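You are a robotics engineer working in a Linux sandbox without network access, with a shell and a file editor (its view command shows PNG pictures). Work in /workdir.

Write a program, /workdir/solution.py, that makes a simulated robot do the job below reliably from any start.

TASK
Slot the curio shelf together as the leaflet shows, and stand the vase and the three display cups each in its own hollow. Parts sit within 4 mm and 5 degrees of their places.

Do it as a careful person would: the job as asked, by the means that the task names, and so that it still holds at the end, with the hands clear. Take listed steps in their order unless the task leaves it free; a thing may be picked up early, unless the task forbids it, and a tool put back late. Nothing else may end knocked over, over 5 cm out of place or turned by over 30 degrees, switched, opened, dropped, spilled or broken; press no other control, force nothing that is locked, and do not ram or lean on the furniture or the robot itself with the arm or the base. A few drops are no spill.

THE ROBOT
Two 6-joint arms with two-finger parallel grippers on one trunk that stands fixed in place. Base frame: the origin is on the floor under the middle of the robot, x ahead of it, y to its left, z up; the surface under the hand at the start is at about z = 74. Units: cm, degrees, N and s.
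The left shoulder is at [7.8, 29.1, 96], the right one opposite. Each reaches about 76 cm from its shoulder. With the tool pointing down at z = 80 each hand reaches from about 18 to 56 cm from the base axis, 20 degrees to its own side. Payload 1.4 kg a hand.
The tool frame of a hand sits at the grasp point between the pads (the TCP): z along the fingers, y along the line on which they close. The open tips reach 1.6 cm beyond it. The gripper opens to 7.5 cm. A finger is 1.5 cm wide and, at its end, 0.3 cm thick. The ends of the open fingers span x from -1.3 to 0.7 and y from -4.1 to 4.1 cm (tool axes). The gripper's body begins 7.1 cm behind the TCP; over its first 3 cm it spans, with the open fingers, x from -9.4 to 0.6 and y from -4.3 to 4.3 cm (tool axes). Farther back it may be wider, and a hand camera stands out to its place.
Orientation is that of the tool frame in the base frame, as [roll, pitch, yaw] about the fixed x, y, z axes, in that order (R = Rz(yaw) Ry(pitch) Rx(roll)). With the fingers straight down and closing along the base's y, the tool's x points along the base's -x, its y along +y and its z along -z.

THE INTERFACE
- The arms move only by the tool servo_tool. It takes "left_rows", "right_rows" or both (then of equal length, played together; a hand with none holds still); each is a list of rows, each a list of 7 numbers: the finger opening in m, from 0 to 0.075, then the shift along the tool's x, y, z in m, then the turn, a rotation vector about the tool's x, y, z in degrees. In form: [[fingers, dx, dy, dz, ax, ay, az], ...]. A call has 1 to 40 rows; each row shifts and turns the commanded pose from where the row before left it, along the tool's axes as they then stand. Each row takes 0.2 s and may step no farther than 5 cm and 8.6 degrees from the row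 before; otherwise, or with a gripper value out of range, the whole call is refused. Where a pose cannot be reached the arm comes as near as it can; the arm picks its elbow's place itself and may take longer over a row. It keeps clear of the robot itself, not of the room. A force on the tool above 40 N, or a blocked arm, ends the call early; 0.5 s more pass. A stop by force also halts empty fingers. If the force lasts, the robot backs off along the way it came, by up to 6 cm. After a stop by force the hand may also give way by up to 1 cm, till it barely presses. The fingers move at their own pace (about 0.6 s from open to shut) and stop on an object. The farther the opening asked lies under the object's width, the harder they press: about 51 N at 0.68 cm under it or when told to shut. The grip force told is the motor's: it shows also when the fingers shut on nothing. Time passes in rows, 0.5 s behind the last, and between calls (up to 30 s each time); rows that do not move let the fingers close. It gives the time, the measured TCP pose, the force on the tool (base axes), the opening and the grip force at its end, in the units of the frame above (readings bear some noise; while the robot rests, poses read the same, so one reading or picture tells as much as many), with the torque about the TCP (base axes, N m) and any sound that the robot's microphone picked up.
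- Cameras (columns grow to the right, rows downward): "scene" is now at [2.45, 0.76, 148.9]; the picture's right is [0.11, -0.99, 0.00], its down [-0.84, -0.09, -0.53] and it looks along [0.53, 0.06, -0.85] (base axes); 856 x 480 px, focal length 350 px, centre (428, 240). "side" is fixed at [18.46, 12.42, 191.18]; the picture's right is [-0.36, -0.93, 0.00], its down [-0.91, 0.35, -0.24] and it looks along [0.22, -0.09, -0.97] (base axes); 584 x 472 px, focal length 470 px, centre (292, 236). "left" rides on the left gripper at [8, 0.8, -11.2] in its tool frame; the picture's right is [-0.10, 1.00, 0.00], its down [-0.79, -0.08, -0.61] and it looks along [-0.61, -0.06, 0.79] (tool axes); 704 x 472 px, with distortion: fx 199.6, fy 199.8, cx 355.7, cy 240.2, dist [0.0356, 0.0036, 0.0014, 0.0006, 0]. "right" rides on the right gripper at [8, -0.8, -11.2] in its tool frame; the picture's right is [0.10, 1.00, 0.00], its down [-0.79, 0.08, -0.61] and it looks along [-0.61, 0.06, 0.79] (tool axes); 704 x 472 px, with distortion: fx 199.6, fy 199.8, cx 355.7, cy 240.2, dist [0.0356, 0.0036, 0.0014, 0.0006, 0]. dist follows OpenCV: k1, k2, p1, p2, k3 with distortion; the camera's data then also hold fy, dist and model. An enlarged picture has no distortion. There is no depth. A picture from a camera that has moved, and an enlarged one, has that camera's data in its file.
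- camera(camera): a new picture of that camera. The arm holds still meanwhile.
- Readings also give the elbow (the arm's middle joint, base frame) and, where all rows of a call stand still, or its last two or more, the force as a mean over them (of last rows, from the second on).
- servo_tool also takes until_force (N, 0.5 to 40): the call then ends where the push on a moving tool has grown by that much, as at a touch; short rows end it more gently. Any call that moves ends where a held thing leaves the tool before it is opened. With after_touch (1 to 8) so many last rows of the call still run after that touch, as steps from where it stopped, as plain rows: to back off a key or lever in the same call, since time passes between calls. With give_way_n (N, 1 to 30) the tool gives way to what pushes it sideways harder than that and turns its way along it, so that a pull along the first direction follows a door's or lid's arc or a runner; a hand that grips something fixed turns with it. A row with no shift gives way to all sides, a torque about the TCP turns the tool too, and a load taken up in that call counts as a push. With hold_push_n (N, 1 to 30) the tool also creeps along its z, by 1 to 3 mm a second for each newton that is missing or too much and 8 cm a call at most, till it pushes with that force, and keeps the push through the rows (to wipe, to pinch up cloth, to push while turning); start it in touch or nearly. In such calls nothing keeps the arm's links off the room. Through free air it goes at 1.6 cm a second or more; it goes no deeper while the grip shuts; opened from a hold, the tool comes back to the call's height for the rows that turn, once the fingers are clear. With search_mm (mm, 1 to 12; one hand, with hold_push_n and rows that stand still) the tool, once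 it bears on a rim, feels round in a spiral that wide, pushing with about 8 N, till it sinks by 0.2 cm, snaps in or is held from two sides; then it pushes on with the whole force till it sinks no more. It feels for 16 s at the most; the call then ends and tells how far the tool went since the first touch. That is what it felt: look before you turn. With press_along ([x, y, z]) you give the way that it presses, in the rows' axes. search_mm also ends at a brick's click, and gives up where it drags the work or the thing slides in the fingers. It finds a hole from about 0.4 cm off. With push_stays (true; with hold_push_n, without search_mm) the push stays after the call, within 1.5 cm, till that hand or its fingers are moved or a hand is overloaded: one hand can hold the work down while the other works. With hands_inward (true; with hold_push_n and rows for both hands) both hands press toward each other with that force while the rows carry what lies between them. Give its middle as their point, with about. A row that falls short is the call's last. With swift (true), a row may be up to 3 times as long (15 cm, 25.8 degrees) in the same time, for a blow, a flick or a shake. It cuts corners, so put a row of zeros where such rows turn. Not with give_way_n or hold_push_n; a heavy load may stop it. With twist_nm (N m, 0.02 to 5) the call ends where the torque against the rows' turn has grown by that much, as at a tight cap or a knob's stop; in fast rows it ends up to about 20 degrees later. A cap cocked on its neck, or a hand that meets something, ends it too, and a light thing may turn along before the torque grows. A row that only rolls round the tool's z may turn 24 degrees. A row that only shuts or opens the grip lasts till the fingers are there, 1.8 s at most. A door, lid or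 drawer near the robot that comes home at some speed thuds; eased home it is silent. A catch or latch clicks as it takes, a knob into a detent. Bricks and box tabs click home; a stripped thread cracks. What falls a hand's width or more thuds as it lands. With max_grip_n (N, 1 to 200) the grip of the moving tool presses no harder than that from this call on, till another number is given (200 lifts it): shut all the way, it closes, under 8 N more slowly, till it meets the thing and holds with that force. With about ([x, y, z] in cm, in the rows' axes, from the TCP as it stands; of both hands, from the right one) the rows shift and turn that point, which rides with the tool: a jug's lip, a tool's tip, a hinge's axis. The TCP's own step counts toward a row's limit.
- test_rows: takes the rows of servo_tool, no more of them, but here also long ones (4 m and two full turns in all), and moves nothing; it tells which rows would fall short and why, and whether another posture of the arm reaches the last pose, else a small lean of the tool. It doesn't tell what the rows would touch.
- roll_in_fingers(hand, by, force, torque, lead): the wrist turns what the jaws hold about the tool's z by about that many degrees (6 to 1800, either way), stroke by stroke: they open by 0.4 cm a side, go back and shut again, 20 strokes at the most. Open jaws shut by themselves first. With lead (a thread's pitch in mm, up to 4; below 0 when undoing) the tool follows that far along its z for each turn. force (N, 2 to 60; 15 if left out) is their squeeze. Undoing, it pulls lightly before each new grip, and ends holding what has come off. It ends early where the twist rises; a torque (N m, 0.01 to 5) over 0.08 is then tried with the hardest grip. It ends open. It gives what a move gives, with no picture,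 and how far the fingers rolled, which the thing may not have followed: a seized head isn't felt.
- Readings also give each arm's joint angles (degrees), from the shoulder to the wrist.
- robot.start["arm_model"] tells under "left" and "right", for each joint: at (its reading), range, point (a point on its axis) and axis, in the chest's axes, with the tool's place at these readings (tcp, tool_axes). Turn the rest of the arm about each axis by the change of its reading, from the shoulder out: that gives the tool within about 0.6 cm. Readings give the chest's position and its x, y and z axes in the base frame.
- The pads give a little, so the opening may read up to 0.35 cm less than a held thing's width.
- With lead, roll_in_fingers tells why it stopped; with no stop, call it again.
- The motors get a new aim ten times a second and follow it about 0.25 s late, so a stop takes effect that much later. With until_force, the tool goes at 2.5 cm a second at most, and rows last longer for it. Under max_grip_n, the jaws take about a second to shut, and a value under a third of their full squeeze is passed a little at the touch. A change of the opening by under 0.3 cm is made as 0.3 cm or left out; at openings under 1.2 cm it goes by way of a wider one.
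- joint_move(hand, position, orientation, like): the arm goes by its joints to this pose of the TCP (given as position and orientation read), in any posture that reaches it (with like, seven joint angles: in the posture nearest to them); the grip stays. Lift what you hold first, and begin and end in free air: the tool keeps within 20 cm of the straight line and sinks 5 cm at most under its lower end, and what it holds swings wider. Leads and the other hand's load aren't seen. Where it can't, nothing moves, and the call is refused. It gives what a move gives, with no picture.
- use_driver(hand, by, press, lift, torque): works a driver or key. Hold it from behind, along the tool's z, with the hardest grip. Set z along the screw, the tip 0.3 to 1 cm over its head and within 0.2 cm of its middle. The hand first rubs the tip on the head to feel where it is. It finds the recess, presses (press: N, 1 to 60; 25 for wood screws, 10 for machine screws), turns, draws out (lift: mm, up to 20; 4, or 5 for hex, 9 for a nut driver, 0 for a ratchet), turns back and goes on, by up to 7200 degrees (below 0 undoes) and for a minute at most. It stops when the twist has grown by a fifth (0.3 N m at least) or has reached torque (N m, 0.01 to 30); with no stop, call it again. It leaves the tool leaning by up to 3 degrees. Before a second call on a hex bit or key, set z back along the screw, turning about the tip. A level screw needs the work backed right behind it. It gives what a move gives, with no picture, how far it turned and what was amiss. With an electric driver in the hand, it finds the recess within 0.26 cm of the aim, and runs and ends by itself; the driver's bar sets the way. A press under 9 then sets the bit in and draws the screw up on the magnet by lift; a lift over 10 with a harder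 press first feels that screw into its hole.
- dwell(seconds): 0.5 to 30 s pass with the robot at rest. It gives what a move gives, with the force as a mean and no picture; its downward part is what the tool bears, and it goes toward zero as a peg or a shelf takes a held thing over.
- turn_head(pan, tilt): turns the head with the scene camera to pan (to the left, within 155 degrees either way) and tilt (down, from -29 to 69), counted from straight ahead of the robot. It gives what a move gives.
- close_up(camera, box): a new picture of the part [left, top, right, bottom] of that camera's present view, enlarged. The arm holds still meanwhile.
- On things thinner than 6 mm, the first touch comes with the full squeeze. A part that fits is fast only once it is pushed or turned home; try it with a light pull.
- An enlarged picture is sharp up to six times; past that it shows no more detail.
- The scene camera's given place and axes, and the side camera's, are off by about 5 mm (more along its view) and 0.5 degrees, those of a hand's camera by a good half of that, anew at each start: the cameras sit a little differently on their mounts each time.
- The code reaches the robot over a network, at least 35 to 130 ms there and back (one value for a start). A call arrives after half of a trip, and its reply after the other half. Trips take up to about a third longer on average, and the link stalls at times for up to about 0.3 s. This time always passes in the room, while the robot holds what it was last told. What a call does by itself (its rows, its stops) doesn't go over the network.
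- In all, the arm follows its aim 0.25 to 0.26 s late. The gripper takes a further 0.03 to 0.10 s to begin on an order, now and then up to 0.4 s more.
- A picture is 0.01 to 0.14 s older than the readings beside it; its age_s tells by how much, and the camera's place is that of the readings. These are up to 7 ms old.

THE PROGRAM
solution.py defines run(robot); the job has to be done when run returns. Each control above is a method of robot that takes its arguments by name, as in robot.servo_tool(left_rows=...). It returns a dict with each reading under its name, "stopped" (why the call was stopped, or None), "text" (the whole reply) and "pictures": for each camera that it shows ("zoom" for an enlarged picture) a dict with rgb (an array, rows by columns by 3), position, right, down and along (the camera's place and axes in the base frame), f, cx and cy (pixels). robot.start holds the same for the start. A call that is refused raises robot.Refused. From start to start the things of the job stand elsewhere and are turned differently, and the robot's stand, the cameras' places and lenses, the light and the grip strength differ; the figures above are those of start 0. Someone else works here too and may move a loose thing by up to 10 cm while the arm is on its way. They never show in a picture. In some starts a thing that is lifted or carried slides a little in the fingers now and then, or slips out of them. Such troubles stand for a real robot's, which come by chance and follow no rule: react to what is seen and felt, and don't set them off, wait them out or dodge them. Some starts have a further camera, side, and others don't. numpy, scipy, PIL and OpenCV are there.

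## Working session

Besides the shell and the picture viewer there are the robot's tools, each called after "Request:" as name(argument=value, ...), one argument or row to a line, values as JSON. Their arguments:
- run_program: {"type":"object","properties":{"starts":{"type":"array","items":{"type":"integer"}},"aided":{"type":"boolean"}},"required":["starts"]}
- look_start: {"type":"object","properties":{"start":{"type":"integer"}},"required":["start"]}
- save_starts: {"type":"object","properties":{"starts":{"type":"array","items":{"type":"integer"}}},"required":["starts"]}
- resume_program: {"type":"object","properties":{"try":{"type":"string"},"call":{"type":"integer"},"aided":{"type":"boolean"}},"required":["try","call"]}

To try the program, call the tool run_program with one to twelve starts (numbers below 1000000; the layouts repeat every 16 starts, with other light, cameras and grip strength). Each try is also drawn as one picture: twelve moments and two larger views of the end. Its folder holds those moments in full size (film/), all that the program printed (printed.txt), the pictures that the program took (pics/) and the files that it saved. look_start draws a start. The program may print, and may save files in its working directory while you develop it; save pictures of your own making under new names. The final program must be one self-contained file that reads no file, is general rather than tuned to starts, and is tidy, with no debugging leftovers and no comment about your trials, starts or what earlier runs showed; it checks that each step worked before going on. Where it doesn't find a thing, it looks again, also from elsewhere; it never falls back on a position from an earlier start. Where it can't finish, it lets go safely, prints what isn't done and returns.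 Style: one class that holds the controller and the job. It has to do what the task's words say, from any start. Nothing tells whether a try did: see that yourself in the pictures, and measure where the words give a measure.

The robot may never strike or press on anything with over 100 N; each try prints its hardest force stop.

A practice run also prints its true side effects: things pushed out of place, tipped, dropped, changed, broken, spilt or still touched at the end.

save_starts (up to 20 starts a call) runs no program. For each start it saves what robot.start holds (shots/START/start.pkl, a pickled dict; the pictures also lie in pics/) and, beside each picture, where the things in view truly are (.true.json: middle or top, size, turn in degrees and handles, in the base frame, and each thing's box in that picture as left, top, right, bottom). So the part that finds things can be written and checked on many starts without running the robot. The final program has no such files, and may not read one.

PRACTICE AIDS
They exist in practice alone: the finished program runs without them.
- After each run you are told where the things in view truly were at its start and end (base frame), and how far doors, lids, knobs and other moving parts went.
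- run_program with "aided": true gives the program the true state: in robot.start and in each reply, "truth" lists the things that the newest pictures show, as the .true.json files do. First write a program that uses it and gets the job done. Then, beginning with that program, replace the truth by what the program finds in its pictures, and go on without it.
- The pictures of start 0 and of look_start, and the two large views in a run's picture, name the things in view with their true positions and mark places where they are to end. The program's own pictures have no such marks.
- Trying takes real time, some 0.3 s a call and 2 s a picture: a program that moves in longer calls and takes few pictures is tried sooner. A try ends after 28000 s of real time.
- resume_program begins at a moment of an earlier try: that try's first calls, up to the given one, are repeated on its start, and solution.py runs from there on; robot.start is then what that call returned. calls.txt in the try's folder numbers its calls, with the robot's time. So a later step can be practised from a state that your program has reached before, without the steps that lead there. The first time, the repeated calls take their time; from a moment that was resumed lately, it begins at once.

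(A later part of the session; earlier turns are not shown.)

```bash
cd /workdir; cat src/e_world.py
```

```text
# ---------------------------------------------------------------------------- the job

RESTING = spread((0.1, 0.1, 0), (0, 0, 0.3))
NUDGED = spread((0.5, 0.5, 0), (0, 0, 3))
SHIFTED = spread((1, 1, 0), (0, 0, 4))
STILL = spread((0.05, 0.05, 0), (0, 0, 0.1))
LYING = spread((0.25, 0.25, 0), (0, 0, 0.8))
SEATED = spread((0.05, 0.05, 0.03), 0.4)
UNSEATED = spread(0.4, 3)
ASKEW = spread((0.8, 0.8, 0.15), (5, 5, 0))
HELD = spread((0.2, 0.15, 0.2), (0.7, 1.5, 0.7))
PINCHED = spread((0.02, 0.05, 0.02), (0.4, 1.5, 0.4))
SLIPPERY = spread((0.2, 0, 0.2), 0)
SWUNG = spread((0.02, 0.25, 0.02), (1, 5, 1))
SLID = spread((0.6, 0.1, 0.6), (0.5, 6, 0.5))
HEAD_PLAY = spread(0.15, 0.12)
HAND_PLAY = spread(0.2, 0.4)
# What lies between the readings and the true hand: the joints' offsets, their sag under
# load, the arm's place on the chest, and a twist that holds near the present pose only.
BIAS_DOUBT = block_diag(np.diag(np.square([0.7, 1.2, 1.5, 2.5, 2, 2, 0, 0.01, 0.015, 0.04, 0.04, 0,
                                           0.6, 0.6, 0.6])), HAND_PLAY)
FOUND = 0.5
HAND_OVER_COST = 2.0
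HANDY = np.array([38, 0])
MOST_TRIES = 7
DETOUR_COST = 12.0
# Where a hand passes as it works: so far up, so far back along its fingers, and by how much
# the arm may fall short of that.
TAKING_LOW = [(0, 0, 0.8), (0, 2.5, 0.8), (0, 5.5, 1.5), (2, 0, 1.5), (4, 0, 2.5)]
TAKING = TAKING_LOW + [(0, 7.5, 2.5)]
LEAVING = [(0.4, 0, 0), (0.4, 2.5, 0.5), (0.4, 5, 1.5)]
SETTING_DOWN = LEAVING + [(1, 0, 0), (3, 0, 1.2), (5, 0, 2.5)]
SLOTTING = LEAVING + [(2, 0, 0), (4, 0, 1), (6, 0, 2.5)]
# A part is aimed a little toward the robot, since one that lands on a rim skids away from it.
FIRST_LEAD = np.array([-0.1, 0])
VANTAGES = np.array([(10, 10, 68, 82, 90, -35), (45, -20, 100, 82, 90, 0), (10, -20, 100, 82, 90, 35.0)])
WORK_AREA = np.array(list(product((17, 88), (-48, 62), (TABLE,))), float)
TABLE_GRID = np.stack(np.meshgrid(np.arange(12, 96.0), np.arange(-50, 70.0), TABLE,
                                  indexing="ij"), -1)[:, :, 0]


class Trouble(Exception):
    """A step didn't go as planned."""


class CurioShelfJob:
    """Keeps a model of the table in step with the cameras and builds the shelf in it."""

    def __init__(self, robot):
        self.robot = robot
        self.reading = robot.start
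        self.rng = np.random.default_rng(0)
        self.chest = frame(np.transpose(self.reading["chest axes"]), self.reading["chest position"])
        self.local, self.parent = {}, {}
        self.lenses = {side: make_view(f"{side} camera", robot.start["pictures"][side])
                       for side in SIDES}
        self.arms = {side: self.new_arm(side) for side in SIDES}
        for side in SIDES:
            self.update_hand(side)
            self.put(f"{side} camera", CAMERA_MOUNTS[side], side)
        self.room = [block((-100, -200, 0), (200, 200, TABLE))]
        self.bare = None
        self.built = {}
        self.strays = {}
        self.misses, self.lead = 0, FIRST_LEAD

    # ------------------------------------------------------------------ the model

    def put(self, name, local, parent=None):
        self.local[name], self.parent[name] = local, parent

    def chain(self, name):
        return [name] + self.chain(self.parent[name]) if name else []

    def pose(self, name):
        return self.pose(self.parent[name]) @ self.local[name] if name else SAME

    def pivot(self, name):
        """The frame in which a frame's twists are told: its origin with its parent's axes."""
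        return self.pose(self.parent[name]) @ shift(*self.local[name][:3, 3])

    def attach(self, name, parent):
        self.put(name, inv(self.pose(parent)) @ self.pose(name), parent)

    def forget(self, name):
        for other in self.family(name):
            del self.local[other], self.parent[other]

    def parts(self):
        return [name for name in self.local if name in SHAPES]

    def family(self, name):
        """The part and all that stands in it or on it."""
        return [other for other in self.parts() if name in self.chain(other)]

    def cargo(self, side):
        """Points of what a hand holds, in its frame."""
        return np.vstack([np.empty((0, 3))] + [carry(self.local[name], SHAPES[name].cloud)
                                               for name in self.family(side)])

    def solids(self, without=()):
        return [s for name in self.parts() if name not in without
                for s in placed(self.pose(name), SHAPES[name].solids)]

    def arm_solids(self, side, with_camera=True):
        arm, hand = self.arms[side], self.pose(side)
        solids = placed(hand, hand_solids(self.reading[f"{side}_width"]) + CAMERA_SOLIDS * with_camera)
        links = self.stand(side) @ arm_frames(arm.sign, arm.joints + arm.bias[:6])
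        return (solids + placed(links[1], LINK_SOLIDS) + placed(links[3], WRIST_SOLIDS)
                + placed(links[2] @ turn(Y, -ELBOW_BEND), LINK_SOLIDS))

    def obstacles(self, side, without):
        """All that can stand in an arm's way but the other arm; the table comes first."""
        return self.room + placed(self.stand(side), CHEST_SOLIDS + MAST_SOLIDS) + self.solids(without)

    def blinds(self, camera, without=()):
        """All that can stand in this camera's way."""
        return self.solids(without) + placed(self.chest, CHEST_SOLIDS) + [
            s for side in SIDES for s in self.arm_solids(side, self.parent[camera] != side)]

    # ------------------------------------------------------------------ fitting to pictures

    def visible_edges(self, view, names):
        """For each part, well spaced points and directions of the edges that the view shows."""
        camera, found = self.pose(view.camera), {}
        for name in names:
            relative = inv(camera) @ self.pose(name)
            points, directions = outline(SHAPES[name], inv(relative)[:3, 3], view.f)
            seen = carry(relative, points)
            spots = pixels(view, seen)
            framed = np.flatnonzero((seen[:, 2] > 2) & ((spots > 4) & (spots < view.size - 5)).all(1))
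            kept = framed[np.unique((spots[framed] // 5) @ [1, 4096], return_index=True)[1]]
            found[name] = points[kept], directions[kept]
        spots = [carry(self.pose(name), found[name][0]) for name in names]
        behind = hidden(camera[:3, 3], np.vstack([np.empty((0, 3))] + spots), self.blinds(view.camera))
        masks = np.split(~behind, np.cumsum([len(s) for s in spots]))
        return {name: (found[name][0][m], found[name][1][m])
                for name, m in zip(names, masks) if m.sum() > 2}

    def moves(self, name, part, view):
        """1 if moving the frame `name` moves the part in the view, -1 if it moves the camera."""
        return (name in self.chain(part)) - (name in self.chain(view.camera))

    def subjects(self, view, names):
        """The parts that these frames move in the view; the leaflet is no landmark."""
        return [part for part in self.parts() if any(self.moves(name, part, view) for name in names)
                and (part != "leaflet" or part in names)]

    def match_edges(self, views, names, reach):
        """Where the pictures have edges near those of the parts that these frames move."""
        matches = []
        for view in views:
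            for part, (points, directions) in self.visible_edges(view, self.subjects(view, names)).items():
                relative = inv(self.pose(view.camera)) @ self.pose(part)
                spots, normals = image_normals(view, relative, points, directions)
                offsets, weights = edge_candidates(view, spots, normals, reach)
                matches.append((view, part, points, norm(directions, axis=1), normals,
                                dot(spots, normals)[:, None] + offsets, weights))
        return matches

    def fit(self, views, priors, reaches=(6, 3, 2)):
        """Moves the frames in `priors`, as far as their covariances allow, till the model's
        edges lie on the pictured ones. Gives each part's count of met and of expected edge
        points, and each frame's remaining covariance."""
        names, start = list(priors), dict(self.local)
        slots = {name: slice(6 * k, 6 * k + 6) for k, name in enumerate(names)}
        firmness = block_diag(*[inv(priors[name]) for name in names])
        for reach in reaches:
            matches = self.match_edges(views, names, reach)
            for scale in np.maximum(reach * np.array([0.6, 0.45, 0.35]), 0.8):
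                drift = np.concatenate([offset(start[n], self.local[n]) for n in names])
                normal, pull, hits = firmness.copy(), -firmness @ drift, {}
                for view, part, points, shares, normals, places, weights in matches:
                    camera, world = self.pose(view.camera), carry(self.pose(part), points)
                    seen = carry(inv(camera), world)
                    misses = places - dot(pixels(view, seen), normals)[:, None]
                    met = ((weights > 0.15) & (np.abs(misses) < 1.3)).any(1)
                    hits[part] = hits.get(part, 0) + np.array([shares[met].sum(), shares.sum()])
                    weights = weights / (1 + (misses / scale) ** 2) ** 2 / (2 * scale) ** 2
                    miss = np.take_along_axis(misses, weights.argmax(1)[:, None], 1)[:, 0]
                    slope = rotate(camera, view.f / seen[:, 2:] * np.c_[
                        normals, -dot(normals, seen[:, :2]) / seen[:, 2]])
                    columns, rows = [], []
                    for name in filter(lambda n: self.moves(n, part, view), names):
                        back = inv(self.pivot(name))
                        push = self.moves(name, part, view) * rotate(back, slope)
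                        rows += [push, np.cross(carry(back, world), push)]
                        columns += range(slots[name].start, slots[name].stop)
                    rows = np.hstack(rows)
                    weighted = rows.T * shares * weights.max(1)
                    normal[np.ix_(columns, columns)] += weighted @ rows
                    pull[columns] += weighted @ miss
                for name, step in zip(names, np.linalg.solve(normal, pull).reshape(-1, 6)):
                    self.local[name] = nudged(self.local[name], step)
        covariance = inv(normal)
        return SimpleNamespace(hits=hits, covariance={n: covariance[s, s] for n, s in slots.items()})

    @staticmethod
    def agreement(result, names=None):
        """The share of the expected edge points that a fit has met."""
        met, expected = sum((h for n, h in result.hits.items() if names is None or n in names),
                            np.zeros(2))
        return met / (expected + 10)

    def best_fit(self, views, priors, name, starts):
        """Fits from each of these local poses of one frame and keeps the outcome that meets
        the most of what the frame moves."""
        before, outcomes = dict(self.local), []
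        judged = self.subjects(views[0], [name])
        for start in starts:
            self.local = {**before, name: start}
            result = self.fit(views, priors)
            outcomes.append((self.agreement(result, judged), self.local, result))
        _, self.local, result = max(outcomes, key=lambda outcome: outcome[0])
        return result

    def guesses(self, view, name, covariance, count=2):
        """Local poses of a frame, within the covariance, at which the view's edges fit well."""
        edges = self.visible_edges(view, self.subjects(view, [name]))
        if not edges:
            return []
        relative = {p: inv(self.pivot(name)) @ self.pose(p) for p in edges}
        points = np.vstack([carry(relative[p], e[0]) for p, e in edges.items()])
        directions = np.vstack([rotate(relative[p], e[1]) for p, e in edges.items()])
        some = self.rng.permutation(len(points))[:200]
        motions = edge_search(view, inv(self.pose(view.camera)) @ self.pivot(name),
                              points[some], directions[some], covariance, self.rng)[:count]
        motions = inv(motions) if name in self.chain(view.camera) else motions
        return list(nudged(self.local[name], untwist(motions)))

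    def refit(self, views, priors, name, result, doubt, lead):
        """Searches for a part within this doubt, and moves it if that beats a fit by `lead`."""
        before = self.local
        starts = [start for view in views for start in self.guesses(view, name, doubt)]
        found = self.best_fit(views, priors, name, starts) if starts else result
        if self.agreement(found, [name]) > self.agreement(result, [name]) + lead:
            return found
        self.local = before
        return result

    # ------------------------------------------------------------------ finding things

    def zoom(self, camera, box):
        reply = self.robot.close_up(camera=camera, box=[float(v) for v in box])
        return reply["pictures"]["zoom"]

    def picture(self, camera, points, most):
        """A new view from a camera, enlarged up to `most` times around these points."""
        lens = self.lenses[camera]
        spots = np.clip(self.spots(lens, points), 0, lens.size)
        low, high = spots.min(0), spots.max(0)
        span = lens.size * np.clip(1.25 * ((high - low) / lens.size).max(), 1 / most, 1)
        corner = np.clip((low + high - span) / 2, 0, lens.size - span)
        return make_view(lens.camera, self.zoom(camera, [*corner, *(corner + span)]))

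    def panorama(self):
        """The work area, put together from four enlarged pictures of the head's camera."""
        whole = self.lenses["scene"]
        corners = pixels(whole, carry(inv(self.pose("scene")), WORK_AREA))
        low, high = np.maximum(corners.min(0), 0), np.minimum(corners.max(0), whole.size)
        gain = (1.96 * whole.size / (high - low)).min()
        span = whole.size / gain
        rgb = np.zeros((*(gain * (high - low)).astype(int)[::-1], 3), np.uint8)
        focal, centre = gain * whole.f, gain * (whole.centre + 0.5 - low)
        for corner in product(*zip(low, np.maximum(high - span, 0))):
            tile = self.zoom("scene", [*corner, *(corner + span)])
            ratio = focal / tile["f"]
            offset = centre - 0.5 - ratio * (np.array([tile["cx"], tile["cy"]]) - 0.5)
            cv2.warpAffine(tile["rgb"], np.c_[ratio * np.eye(2), offset], rgb.shape[1::-1], rgb,
                           cv2.INTER_LINEAR, cv2.BORDER_TRANSPARENT)
        return make_view("scene", {"rgb": rgb, "f": focal, "cx": centre[0], "cy": centre[1]})

    def spots(self, view, points):
        return pixels(view, carry(inv(self.pose(view.camera)), points))

    def table_tints(self, view):
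        """The view's tints, measured against those of the bare table."""
        tint, ground = tints(view.rgb), TABLE_GRID[18:50, 35:90].reshape(-1, 3)
        spots = self.spots(view, ground)
        bare = ((spots > 0) & (spots < view.size)).all(1) & ~hidden(
            self.pose(view.camera)[:3, 3], ground, self.blinds(view.camera))
        samples = lookup(tint, spots[bare] if bare.any() else spots)
        return tint - np.median(samples[samples[:, 2] >= np.median(samples[:, 2])], 0)

    def map_table(self, view, tint):
        """Finds the wall at the table's left edge, and the spots where the top is bare."""
        across = np.arange(30, 70, 0.25)
        strip = np.stack(np.broadcast_arrays(np.arange(30, 80.0)[:, None], across, TABLE), -1)
        lightness = np.median(lookup(tint, self.spots(view, strip))[..., 2], axis=0)
        wall = across[np.argmax(lightness[:-4] - lightness[4:]) + 2] + 0.5
        self.room[1:] = [block((-100, wall, 0), (200, wall + 50, 200))]
        bare = likeness(lookup(tint, self.spots(view, TABLE_GRID)), "table") > 0.15
        self.bare = np.uint8(bare & (TABLE_GRID[..., 1] < wall))

    def covered(self, view, without):
        """The view's pixels that known things or the robot fill."""
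        camera = self.pose(view.camera)
        grid = np.stack(np.meshgrid(*[np.arange(3, n, 6) for n in view.size]), -1)
        far = 200 * np.dstack([(grid - view.centre) / view.f, np.ones(grid.shape[:2])])
        mask = hidden(camera[:3, 3], carry(camera, far.reshape(-1, 3)),
                      self.blinds(view.camera, without))
        return cv2.resize(np.uint8(mask.reshape(grid.shape[:2])), view.size) > 0

    def colour_candidates(self, name, view, tint):
        """The resting poses on the table at which the view best has the part's colour."""
        shape, own = SHAPES[name], self.family(name)
        covered = self.covered(view, own)
        like = likeness(tint, shape.colour) + 0.5 * (name == "rack") * likeness(tint, "red wood")
        like[covered] = 0
        like[[0, -1]] = like[:, [0, -1]] = 0
        nearby = cv2.dilate(like, np.ones((21, 21)))
        like[covered] = 0.25
        found, apart = [], max(2.5, 0.6 * shape.half[1])
        for rest, yaws in rests(name):
            ground = TABLE_GRID.reshape(-1, 3)
            ground = ground[lookup(nearby, self.spots(view, ground + rest[:3, 3])) > 0.3]
            ground = ground[clearance(ground + rest[:3, 3], self.solids(own) + self.room[1:], 3) > 2]
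            poses = np.concatenate([shift(*ground.T) @ (turn(Z, yaw) @ rest) for yaw in yaws])
            scores = np.concatenate([
                lookup(like, self.spots(view, carry(some, shape.inside))).mean(1)
                - 0.7 * lookup(like, self.spots(view, carry(some, shape.outside))).mean(1)
                for some in np.split(poses, len(yaws))])
            for _ in range(3):
                if len(scores) and scores.max() > 0.12:
                    found.append((scores.max(), poses[scores.argmax()]))
                    scores[norm(poses[:, :3, 3] - found[-1][1][:3, 3], axis=1) < apart] = 0
        return [pose for score, pose in found if score > 0.6 * max(s for s, _ in found)]

    def search(self, view, name, poses, covariance):
        """Fits a loose part from around these poses, either way round; gives the agreement."""
        starts = []
        for pose, turned in product(poses, [SAME, HALF_TURN] if name in ONE_WAY else [SAME]):
            self.put(name, pose @ turned)
            starts += self.guesses(view, name, covariance)
        return self.agreement(self.best_fit([view], {name: NUDGED}, name, starts)) if starts else 0

    def find(self, name, view, tint):
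        """Looks for a part on the table and adds it to the model."""
        poses = self.colour_candidates(name, view, tint)
        if self.search(view, name, poses, SHIFTED) < FOUND and poses:
            self.forget(name)

    def find_rack(self, view, tint):
        """Finds the rack with its uprights, of which the tall one may be in any seat."""
        def fill(tall_seat):
            for k, name in enumerate(UPRIGHTS, 1 + tall_seat):
                self.put(name, rack_seats(name)[k % len(UPRIGHTS)], "rack")
            return self.agreement(self.fit([view], {"rack": RESTING}, (3,)))

        poses = self.colour_candidates("rack", view, tint)
        if poses:
            self.put("rack", poses[0])
            fill(0)
            self.search(view, "rack", [p @ turn(Z, a) for p in poses for a in (0, 90)], SHIFTED)
            if fill(max(range(len(UPRIGHTS)), key=fill)) < FOUND:
                self.forget("rack")

    def open_steps(self):
        return [step for step in range(len(STEPS)) if step not in self.built]

    def ready_steps(self):
        """The open steps whose parts have something to rest on."""
        return [step for step in self.open_steps() if set(STEPS[step][3]) <= set(self.built)]

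    def seats_for(self, name):
        """The empty seats in which a part could be: the step if it is one, base and pose."""
        seats = [(step, "plinth", seat(step)) for step in self.ready_steps()
                 if name in parts_for(step) and "plinth" in self.local]
        if name in UPRIGHTS and "rack" in self.local:
            standing = [self.local[n][:2, 3] for n in self.family("rack") if n not in ("rack", name)]
            seats += [(None, "rack", pose) for pose in rack_seats(name)
                      if all(norm(pose[:2, 3] - other) > 2 for other in standing)]
        return seats

    def find_stray(self, name, view, tint):
        """Looks for a lost part in the seats, near where it was last, and on the table."""
        outcomes = []

        def keep(step, bonus):
            result = self.fit([view], {name: self.prior(name)})
            outcomes.append((self.agreement(result) + bonus, step, self.local[name], self.parent[name]))

        last = self.strays.pop(name)
        seats = self.seats_for(name)
        for step, base, pose in seats:
            self.put(name, pose, base)
            keep(step, 0.05)
        poses = self.colour_candidates(name, view, tint)
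        if self.search(view, name, poses, SHIFTED):
            keep(None, 0.05)
        self.strays[name] = last
        self.put(name, last)
        self.best_fit([view], {name: UNSEATED}, name, [last] + self.guesses(view, name, 5 * UNSEATED, 4))
        if all(norm(offset(self.pose(base) @ pose, self.pose(name))[:3]) > 0.45 for _, base, pose in seats):
            keep(None, -0.05)
        share, step, local, parent = max(outcomes, key=lambda outcome: outcome[0])
        self.put(name, local, parent)
        if share < FOUND + 0.05:
            self.forget(name)
        elif step is not None:
            self.built[step] = name
            del self.strays[name]

    def find_missing(self, view, tint):
        """Adds to the model whatever it lacks and the view shows."""
        for name in ["leaflet", "plinth"] + BOARDS + ["rack"] + VESSELS + UPRIGHTS:
            if name in self.local:
                continue
            if name in self.strays:
                self.find_stray(name, view, tint)
            elif name == "rack":
                self.find_rack(view, tint)
            elif name not in UPRIGHTS:
                self.find(name, view, tint)

    def loose(self):
        return [name for name in self.parts() if self.parent[name] is None]

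    def belied(self, result, name):
        """Whether the pictures should show enough of a part, and don't."""
        met, expected = result.hits.get(name, (0, 0))
        return expected > 20 and met < 0.4 * expected

    def lose(self, name):
        """Drops a part and all on it from the model, keeping in mind where each was last."""
        self.strays.update({n: self.pose(n) for n in self.family(name) if n in GRIPS})
        self.forget(name)
        self.built = {step: part for step, part in self.built.items() if part in self.local}

    def follow_moved(self, view, tint):
        """Finds anew the things on the table that were moved, and drops what has gone."""
        def check():
            return self.fit([view], {"scene": HEAD_PLAY, **{n: self.prior(n) for n in self.parts()}})

        result = check()
        for name in self.loose():
            before, share = dict(self.local), self.agreement(result, self.family(name))
            if share < 0.65 and name not in self.strays:
                turns = range(0, 360, 90) if name == "rack" else [0]
                poses = [pose @ turn(Z, a) for pose in self.colour_candidates(name, view, tint) for a in turns]
                if self.search(view, name, poses + [self.local[name]], SHIFTED) < max(share + 0.15, FOUND):
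                    self.local = before
        result = check()
        bearing = [self.built[k] for step in self.built for k in STEPS[step][3]]
        for name in self.parts():
            if name in GRIPS and name not in bearing and self.parent[name] not in SIDES:
                if self.unseated(view, tint, name) if name in self.built.values() else self.belied(result, name):
                    self.lose(name)

    def unseated(self, view, tint, name):
        """Whether a view shows a built part clearly off its seat, or gone."""
        before = dict(self.local)
        result = seated = self.fit([view], {name: SEATED})
        if self.agreement(seated) < 0.45:
            result = self.refit([view], {name: ASKEW / 9}, name, seated, ASKEW, 0)
        after, self.local = self.local, before
        if norm(offset(before[name], after[name])[:2]) > 0.55:
            return self.agreement(result) > self.agreement(seated) + 0.15 or self.belied(result, name)
        spots = self.spots(view, carry(self.pose(name), SHAPES[name].inside))
        coloured = name in VESSELS and likeness(lookup(tint, spots), SHAPES[name].colour).mean() > 0.25
        return self.belied(result, name) and not coloured

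    def survey(self, view):
        """Brings the model in line with a view from the head, and places that camera better."""
        tint = self.table_tints(view)
        self.map_table(view, tint)
        known = set(self.parts())
        if known:
            self.follow_moved(view, tint)
        for _ in range(2):
            self.find_missing(view, tint)
            lying = [name for name in self.loose() if name not in self.strays]
            result = self.fit([view], {"scene": self.scene_doubt, **dict.fromkeys(lying, NUDGED)}, (4, 2, 2))
            for name in [name for name in lying if name not in known]:
                if name in ONE_WAY or self.agreement(result, self.family(name)) < 0.7:
                    self.search(view, name, [self.local[name]], SHIFTED)
        self.scene_doubt = result.covariance["scene"]
        self.map_table(view, tint)
```

```bash
cd /workdir; cat devjob.py dev_solution.py sl.py ev2.py build.py sub.py; ls runs runs/022_start52 | head -60
```

```text
"""dev harness: logs, truth comparison, state snapshots (replay with rp.py)"""
import pickle,time,traceback,copy
from job import *
import job
np.set_printoptions(precision=2,suppress=True,linewidth=200)
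TRUE={'plinth':'shelf plinth','long board':'long shelf board','medium board':'medium shelf board','short board':'short shelf board','vase':'bud vase','tall upright':'tall upright'}
class Proxy:
    def __init__(s,r): s._r=r; s.start=r.start; s.Refused=r.Refused; s.n=0; s.truth=[]; s.pics=[]; s.real=0; s.seen={}; s.busy=()
    def __getattr__(s,k):
        def f(**a):
            s.n+=1; t=time.time(); r=getattr(s._r,k)(**a); s.real+=time.time()-t
            if r.get('truth'):
                s.truth=r['truth']
                for t in s.truth:
                    c=np.array(t['centre']); old=s.seen.setdefault(t['name'],[])
                    if old and min(norm(c-o) for o in old)>.6 and t['name'] not in s.busy: print('   ** call',s.n,t['name'],'at',c,t.get('yaw'),'nearest known',min(old,key=lambda o:norm(c-o))) if s.n>12 else 0
                    if not old or min(norm(c-o) for o in old)>.6: old.append(c)
            if k=='close_up': s.pics.append(s.n)
            if r.get('stopped') or 'out of reach' in r['text'] or 'sound' in r['text'] or 'heard' in r['text'] or 'leant' in r['text']: print('   !! call',s.n,[l for l in r['text'].split('\n') if not l.startswith(('left_','right_','chest','head','time','stops so','left joints','right joints'))],r.get('left_joint angles'),r.get('right_joint angles'))
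            return r
        return f
class Dev(CurioShelfJob):
    def state(s): return copy.deepcopy({k:({a:b for a,b in v.items() if a not in('pictures','truth')} if k=='reading' else v) for k,v in vars(s).items() if k not in('robot','lenses','log','t0')})
    def say(s,*a): print('[%d %.0fs]'%(s.robot.n,s.reading['time']),*a,flush=True)
    def tname(s,n): return TRUE.get(n,'display cup' if 'cup' in n else n[:13])
    def survey(s,view):
        s.log.append(dict(n=s.robot.n,state=s.state(),survey=(cv2.imencode('.jpg',view.rgb,[1,97])[1],view.f,view.centre+.5),truth=s.robot.truth)); t=time.time(); super().survey(view); s.log[-1]['after']=dict(s.local); e={}
        for n in s.parts():
            T=s.true(n)
            if T is not None and n in BOARDS+UPRIGHTS+VESSELS+['plinth']: e[n]=s.pose(n)[:3,3]-T[:3,3]
        m=np.median(list(e.values()),0) if e else 0
        s.say('SURVEY %.0fs'%(time.time()-t),'missing',[n for n in SHAPES if n not in s.local],'built',len(s.built),'off',{n:(v-m).round(1).tolist() for n,v in e.items() if norm(v-m)>.8})
        pickle.dump(s.log,open('log.pkl','wb'))
    def true(s,n):
        k=s.tname(n); c=[t for t in s.robot.truth if t['name']==k]
        if not c: return None
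        t=min(c,key=lambda t:norm(t['centre']-s.pose(n)[:3,3])); return shift(*t['centre'])@turn(Z,t.get('yaw',0))
    def observe(s,views,side,name,*a,**k):
        s.log.append(dict(n=s.robot.n,state=s.state(),pics=list(zip(s.robot.pics[-len(views):],[v.camera for v in views])),args=(side,name,*a),kw=k,truth=s.robot.truth))
        h=s.pose(side); l=s.local[name]; t=time.time(); r=super().observe(views,side,name,*a,**k); d=offset(h,s.pose(side)); e=offset(l,s.local[name]); s.log[-1]['after']=dict(s.local)
        out='  look %s %s ag %.2f/%.2f hand %s %.1f° part %s %.1f°'%(side[0],name,s.agreement(r,[name]),s.agreement(r),d[:3],norm(d[3:])/DEGREE,e[:3],norm(e[3:])/DEGREE)
        T,P=s.true(name),s.true('plinth')
        if T is not None and len(views)>1:
            if P is not None: s.P=P[:3,3]
            if hasattr(s,'P'): out+=' err %s'%rotate(inv(s.pose('plinth')),(s.pose(name)[:3,3]-s.pose('plinth')[:3,3])-(T[:3,3]-s.P))
            if P is not None and name not in VESSELS: out+=' yaw %.1f'%((heading(inv(s.pose('plinth'))@s.pose(name))-heading(inv(P)@T)+90)%180-90)
        s.say(out); return r
    def miss(s,side,name,target,below):
        m=super().miss(side,name,target,below); print('        miss %.2f above %s lean %.1f  at %s'%(m.aside,m.gaps[:,2],m.leaning,m.gaps.mean(0)[:2])); return m
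    def press(s,side,name,gaps,force,entered): s.say('  press',force,'in' if entered else 'RIM'); super().press(side,name,gaps,force,entered)
    def take(s,side,name,grip):
        s.robot.busy=(); s.say('TAKE',side,name,'w',grip.width,'at',grip.pose[:3,3],'q',s.joints_for(side,s.pose(name)@grip.pose).round()); 
        if s.parent[name] in SIDES: s.robot.busy=(s.tname(name),)
        super().take(side,name,grip); s.robot.busy=(s.tname(name),); s.say('  width',s.reading[side+'_width'],s.reading[side+'_gripper_force'])
    def hand_over(s,name,plan): s.say('HANDOVER',name,plan.meeting[:3,3],'cost %.1f'%plan.cost); super().hand_over(name,plan)
    def place(s,name,base,*a): s.say('PLACE',s.parent[name],name,'on',base); r=super().place(name,base,*a); s.say('  placed' if r else '  NOT IN','real %.0fs robot %.0fs'%(time.time()-s.t0,s.robot.real)); return r
    def do_step(s,step,*a):
        s.log.append(dict(n=s.robot.n,state=s.state(),step=step)); return super().do_step(step,*a)
def run(robot):
    j=Dev(Proxy(robot)); j.log=[]; j.t0=time.time()
    try: j.run()
    except Exception: traceback.print_exc(limit=-4,file=__import__('sys').stdout)
    j.say('END real %.0fs'%(time.time()-j.t0)); pickle.dump(j.log,open('log.pkl','wb'))
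import sys,contextlib; sys.path.insert(0,'/workdir')
import devjob
def run(robot):
    with open('log.txt','w') as f, contextlib.redirect_stdout(f): devjob.run(robot)
    print(''.join(open('log.txt').readlines()[-4:]))
"""compact log: python sl.py RUN from to"""
import sys,glob,re
L=open(glob.glob('/workdir/runs/%s*'%sys.argv[1])[0]+'/log.txt').read().replace('\n        miss',' | miss').split('\n'); on=False
for l in L:
    m=re.match(r'\[(\d+) ',l)
    if m: on=int(sys.argv[2])<=int(m[1])<=int(sys.argv[3])
    if on:
        l=re.sub(r'^\[(\d+) \d+s\]',r'\1',l); l=re.sub(r' +',' ',l); l=re.sub(r'(?<![\d])0\.','.',l).replace('[ ','[').replace(' ]',']')
        l=re.sub(r'look (\w) [a-z ]+\d? ag',r'\1',l); print(l[:230])
"""only unusual events: python ev2.py RUN"""
import sys,glob,re
for d in sorted(glob.glob('/workdir/runs/%s*'%sys.argv[1])):
    n=0; out=[]; last=''; prev=None
    for l in open(d+'/log.txt'):
        m=re.match(r'\[(\d+) ',l); n=int(m[1]) if m else n
        if re.search(r'look |miss \d|press 3 in|width|placed real|END',l): continue
        l=re.sub(r'^\[(\d+) \d+s\]','',l.strip()); l=re.sub(r' +',' ',l).strip(); l=l.replace('short upright ','u').replace(' on plinth','').replace('. ',' ').replace('[ ','[').replace("'",'')
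        if l.startswith(('TAKE','HANDOVER')) or l.startswith('PLACE') and ' on ' not in l:
            last=re.sub(r' (w|\[).*','',l).replace('TAKE ','T').replace('PLACE ','P').replace('left','L').replace('right','R'); continue
        l=re.sub(r'SURVEY \d+s','S',l).replace(' missing []','').replace(' off {}','')
        if re.fullmatch(r'S built \d+',l):
            b=int(l.split()[-1]); ok=b==(globals().get('pb',-1))+1 or b==0; pb=b
            if ok: continue
        l=re.sub(r' real \d+s robot \d+s','',l)
        if l==prev: continue
        prev=l; out.append('%d%s %s'%(n,'(%s)'%last if last else '',l[:230])); last=''
    print('==',d.split('start')[-1],'; '.join(out))
import glob,sys
src=''.join(open(f).read() for f in sorted(glob.glob('/workdir/src/*.py')))
open('/workdir/job.py','w').write(src)
def sub(f,a,b,c=1):
    f=f if '/' in f or f.endswith('.py') else __import__('glob').glob('/workdir/src/%s_*'%f)[0]
    s=open(f).read(); assert s.count(a)>=1,(f,a); assert c==0 or s.count(a)==1,('many',f,a); open(f,'w').write(s.replace(a,b))
runs:
002_start13
003_start13
004_start0
004_start13
005_start13
006_start13
007_start0
008_start0
009_start0
010_start16
010_start17
010_start18
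010_start19
010_start20
010_start21
010_start22
010_start23
011_start24
011_start25
011_start26
011_start27
011_start28
011_start29
011_start30
011_start31
012_start0
013_start2
014_start2
015_start2
016_start0
016_start11
016_start12
016_start4
016_start7
016_start9
017_start4
018_start0
019_start0
019_start11
019_start12
019_start7
019_start9
020_start0
020_start11
020_start12
020_start7
020_start9
021_start32
021_start33
021_start36
021_start39
021_start41
021_start43
021_start44
021_start46
022_start49
022_start52
022_start56
022_start57
```

```bash
cd /workdir; cat seq.py ins.py dry.py
```

```text
"""sequential replay of held-part looks with gauge-corrected truth errors: python seq.py [-v] RUN.."""
from rp import *
import devjob,time,os
from multiprocessing import Pool
def tname(n): return devjob.TRUE.get(n,'display cup' if 'cup' in n else n[:13])
def true(j,truth,n,G=SAME):
    c=[t for t in truth if t['name']==tname(n)]
    return min(c,key=lambda t:norm(t['centre']-carry(G,j.pose(n)[None,:3,3])[0])) if c else None
def gauge(j,truth):
    P=[(j.pose(n)[:3,3],np.array(t['centre'])) for n in j.parts() if j.parent[n] not in SIDES and (t:=true(j,truth,n)) and n not in('leaflet','rack')]
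    P=np.array([p for p in P if norm(p[0]-p[1])<2.5]); a,b=P[:,0],P[:,1]; w=np.ones(len(a))
    for _ in range(4):
        ma,mb=w@a/w.sum(),w@b/w.sum(); A,B=a-ma,b-mb; th=np.arctan2(w@(A[:,0]*B[:,1]-A[:,1]*B[:,0]),w@(A[:,0]*B[:,0]+A[:,1]*B[:,1]))
        G=shift(*mb)@turn(Z,th/DEGREE)@shift(*-ma); w=1/(1+(norm(carry(G,a)-b,axis=1)/.15)**2)
    return G
def one(r):
    out=[]; mine=None; G=SAME; prev=None; lines=[]; centre={}
    for e in log(r):
        if 'survey' in e:
            j,_=restore(r,e); j.local=e['after']; j.parent={n:j.parent.get(n) for n in j.local}
            if len(j.parts())>10 and e['state']['built'] and 'plinth' in j.local:
                try: G=gauge(j,e['truth'])
                except Exception: pass
            elif not e['state']['built']:
                for n in UPRIGHTS: j.parent[n]=e['state']['parent'].get(n,'rack')
                G=gauge(j,e['truth'])
        if 'pics' not in e: continue
        side,name=e['args'][:2]
        if e['state']['parent'][name]!=side or not KIND(name): prev=None; continue
        j,views=restore(r,e); old=j.local[name]
        d=centre.get(side,j.local[side+' camera'][1,3])-j.local[side+' camera'][1,3]; j.local[side+' camera']=shift(y=d)@j.local[side+' camera']; j.local[side]=j.local[side]@shift(y=-d)
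        if prev is not None and prev[0]==(side,name):
            S=inv(prev[1])@old; S=min(symmetries(name),key=lambda s:norm(s-S)); j.local[name]=prev[2]@S
        res=j.observe(views,side,name); prev=((side,name),e['after'][name],j.local[name]); centre[side]=j.local[side+' camera'][1,3]
        t=true(j,e['truth'],name,G); P=true(j,e['truth'],'plinth',G)
        if t and P and len(views)>1:
            Pp=carry(G,j.pose('plinth')[None,:3,3])[0]; d=Pp-P['centre']; d=d*(np.abs(d)>.12)
            err=rotate(inv(G@j.pose('plinth')),carry(G,j.pose(name)[None,:3,3])[0]-t['centre']-d)
            out.append(np.r_[err,j.agreement(res,[name])]); lines.append('%s %d %s ag %.2f err %s chg %s'%(r,e['n'],name,out[-1][3],err,offset(old,j.local[name])*[1,1,1,57,57,57]))
    return r+str({s:round(float(c-.8*SIDES[s]),2) for s,c in centre.items()}),np.array(out).reshape(-1,4),lines
K=os.environ.get('K','upright'); KIND=lambda n:K in n
if __name__=='__main__':
    rs=[d.split('/')[-1] for a in sys.argv[1:] if a[0]!='-' for d in sorted(glob.glob('runs/%s*'%a))]
    with Pool(2) as p:
        for r,o,lines in p.imap(one,rs):
            if '-v' in sys.argv: print('\n'.join(l for l,x in zip(lines,o) if '-a' in sys.argv or np.abs(x[:3]).max()>.2))
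            if len(o): print(r,len(o),'mean',o.mean(0),'rms',np.sqrt((o[:,:3]**2).mean(0)),'>.2: %d'%(np.abs(o[:,:3]).max(1)>.2).sum(),flush=True)
"""insertion attempts: aligned miss -> outcomes"""
import sys,glob,re,numpy as np
tot={}
for d in [d for a in sys.argv[1:] if a[0]!='-' for d in sorted(glob.glob('/workdir/runs/%s*'%a))]:
    T=open(d+'/log.txt').read()
    for m in re.finditer(r'\[(\d+) \d+s\] PLACE (\w+) ([\w ]+?) on plinth\n(.*?)(placed real|NOT IN|Setback)',T,re.S):
        name=re.sub(r' \d','',m[3]); L=re.findall(r'(?:err (\[.*?\]).*?)?\n +miss ([\d.]+) above (\[.*?\]) lean ([\d.]+) +at (\[.*?\])|(wiggle|press \d+ \w)',m[4])
        f=lambda s:np.array(s.strip('[]').split(),float)
        ok=m[5][0]=='p'; w=m[4].count('wiggle')+m[4].count('press'); t=tot.setdefault(name.split()[-1] if 'tall' not in name else 'tall',[0,0,0,0]); t[0 if ok and not w else 1 if ok else 2]+=1; t[3]+=len(L)
        if (w or not ok) and '-q' not in sys.argv:
            k=max([i for i,l in enumerate(L) if not l[5] and f(l[2]).min()>(1.6 if 'cup' not in name and 'vase' not in name else .55)]+[0])
            c=lambda v:','.join(('%.2f'%x).replace('0.','.') for x in v)
            print(d[-2:],m[1],m[2][0],name,'OK' if ok else 'FAIL','|'.join("p"+l[5][6:].replace(" ","") if l[5] else 'h%s@%s'%(c(f(l[2])),c(f(l[4])))+(' e%s'%c(f(l[0])) if l[0] and i==0 else '') for i,l in enumerate(L[k:])))
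print({k:'direct %d, worked in %d, failed %d, looks/try %.1f'%(*v[:3],v[3]/sum(v[:3])) for k,v in tot.items()})
"""offline dry run with ideal arms and no vision: python dry.py [-v] [-m module.Class] L.."""
import sys,time,pickle,io,contextlib,traceback,importlib
exec(open('/workdir/build.py').read())
from job import *; import job; from lib0 import load; from types import SimpleNamespace as NS
from multiprocessing import Pool
np.set_printoptions(precision=1,suppress=True,linewidth=200)
class Fake:
    class Refused(Exception): pass
    def __init__(s,L):
        s.start=load(L); s.r={k:v for k,v in s.start.items() if k!='pictures'}; s.chest=shift(*s.r['chest position']); s.n=0; s.truth=[]; s.pics=[]; s.real=0; s.busy=(); s.worst={}; s.rows=0
        s.T={a:arm_frames(g,np.delete(s.r[a+'_joint angles'],2))[-1] for a,g in SIDES.items()}
    def servo_tool(s,**k):
        s.n+=1; j=s.j; assert s.n<700
        for a,g in SIDES.items():
            rows=k.get(a+'_rows')
            if rows is None: continue
            assert 1<=len(rows)<=40; Q=[]
            for r in np.array(rows):
                assert norm(r[1:4])<=.05 and norm(r[4:])<=8.6 and 0<=r[0]<=.075,r
                s.T[a]=s.T[a]@twist(np.r_[r[1:4]*100,r[4:]*DEGREE]); q,sp=arm_joints(g,s.T[a],0); Q.append(q); assert sp>-.01
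            q=Q[-1]-FRICTION*j.arms[a].way; s.rows+=len(rows)
            s.r[a+'_joint angles']=np.insert(q,2,0); s.r[a+'_width']=r[0]*100 or j.arms[a].grip.width
            T=s.chest@s.T[a]; s.r[a+'_position']=T[:3,3].tolist(); s.r[a+'_orientation']=Rotation.from_matrix(T[:3,:3]).as_euler('xyz',degrees=True).tolist()
            if len(rows)>14 and not any(f.name in('press','lift_off') for f in traceback.extract_stack()):
                Q=np.array(Q); own=j.family(a); gap=(clearance(j.arm_balls(a,Q,s.r[a+'_width']),j.obstacles(a,own+[j.focus]),5)-ARM_RADII)
                if gap.min()<s.worst.get('gap',(9,))[0]: s.worst['gap']=(round(gap.min(),1),s.n,int(gap.min(0).argmin()),j.focus,'%d/%d'%(gap.min(1).argmin(),len(rows)),j.arm_balls(a,Q,s.r[a+'_width']).reshape(-1,3)[gap.argmin()].round(1).tolist(),[f.name for f in traceback.extract_stack()[-6:-3]])
                if own:
                    gap=clearance(carry(arm_frames(g,Q)[:-12,-1]@j.local[own[0]],SHAPES[own[0]].cloud)+s.chest[:3,3],j.obstacles(a,own),5)
                    if gap.min()<s.worst.get('cargo',(9,))[0]: s.worst['cargo']=(round(gap.min(),1),s.n,own[0],'%d/%d'%(gap.min(1).argmin(),len(rows)),[f.name for f in traceback.extract_stack()[-6:-3]])
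        s.r.update(stopped=None,text='',time=s.rows*.2+s.n*.6); return dict(s.r)
    def joint_move(s,**k): return dict(s.r)
    def turn_head(s,**k): return dict(s.r)
def make(base):
  class Dry(base):
    focus=None
    def look_around(s,*a):
        for side in SIDES: s.park(side)
        if 'scene' not in s.local:
            local,parent,room,s.bare=pickle.load(open(f'/workdir/v/model{16+s.L}.pkl','rb')); s.room=[room[0],room[-1]]
            for n in local:
                if n in SHAPES or n=='scene': s.put(n,local[n],parent[n])
    def look(s,side,name,around=None):
        s.focus=name; return NS(hits={n:np.array([900.,1000]) for n in s.parts()})
    def belied(s,*a): return False
    def take(s,side,name,grip):
        s.focus=name; s.ev.append('T%s:%s%s'%(side[0].upper(),name.replace('short upright ','u').replace(' upright','').replace(' board','').replace(' cup',''),'' if name in VESSELS else '/%g'%grip.width)); super().take(side,name,grip)
    def place(s,name,base,*a):
        if base!='plinth': s.ev.append('aside(%s)'%base)
        return super().place(name,base,*a)
    def bear_down(s,side,motions,point,force): super().bear_down(side,motions,point,0)
    def sink(s,side,point,depth):
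        a=s.pose(side); super().sink(side,point,depth); m=s.pose(side)@inv(a); e=np.r_[carry(m,point[None])[0]-point+depth*Z,untwist(m)[3:]*57]
        if np.abs(e).max()>.3: print('sink',e)
  return Dry
def one(L):
    base=CurioShelfJob
    if '-m' in sys.argv: m,c=sys.argv[sys.argv.index('-m')+1].split('.'); mod=importlib.import_module(m); mod.LIMIT=25; base=getattr(mod,c)
    f=Fake(L); j=f.j=make(base)(f); j.L=L; j.ev=[]; j.log=[]; j.t0=time.time(); out=io.StringIO()
    with contextlib.redirect_stdout(out):
        try: j.run()
        except Exception: traceback.print_exc(limit=-3,file=out)
    return '%d built %d calls %d cpu %.0fs %s\n   %s %s'%(L,len(j.built),f.n,time.time()-j.t0,str(f.worst).replace('np.float64',''),' '.join(j.ev[:30]) if '-v' in sys.argv else 'takes %d'%len(j.ev),out.getvalue()[-300:].replace('\n',' | '))
if __name__=='__main__':
    with Pool(2) as p:
        for r in p.imap(one,[int(a) for a in sys.argv[1:] if a.isdigit()] or range(16)): print(r,flush=True)
```

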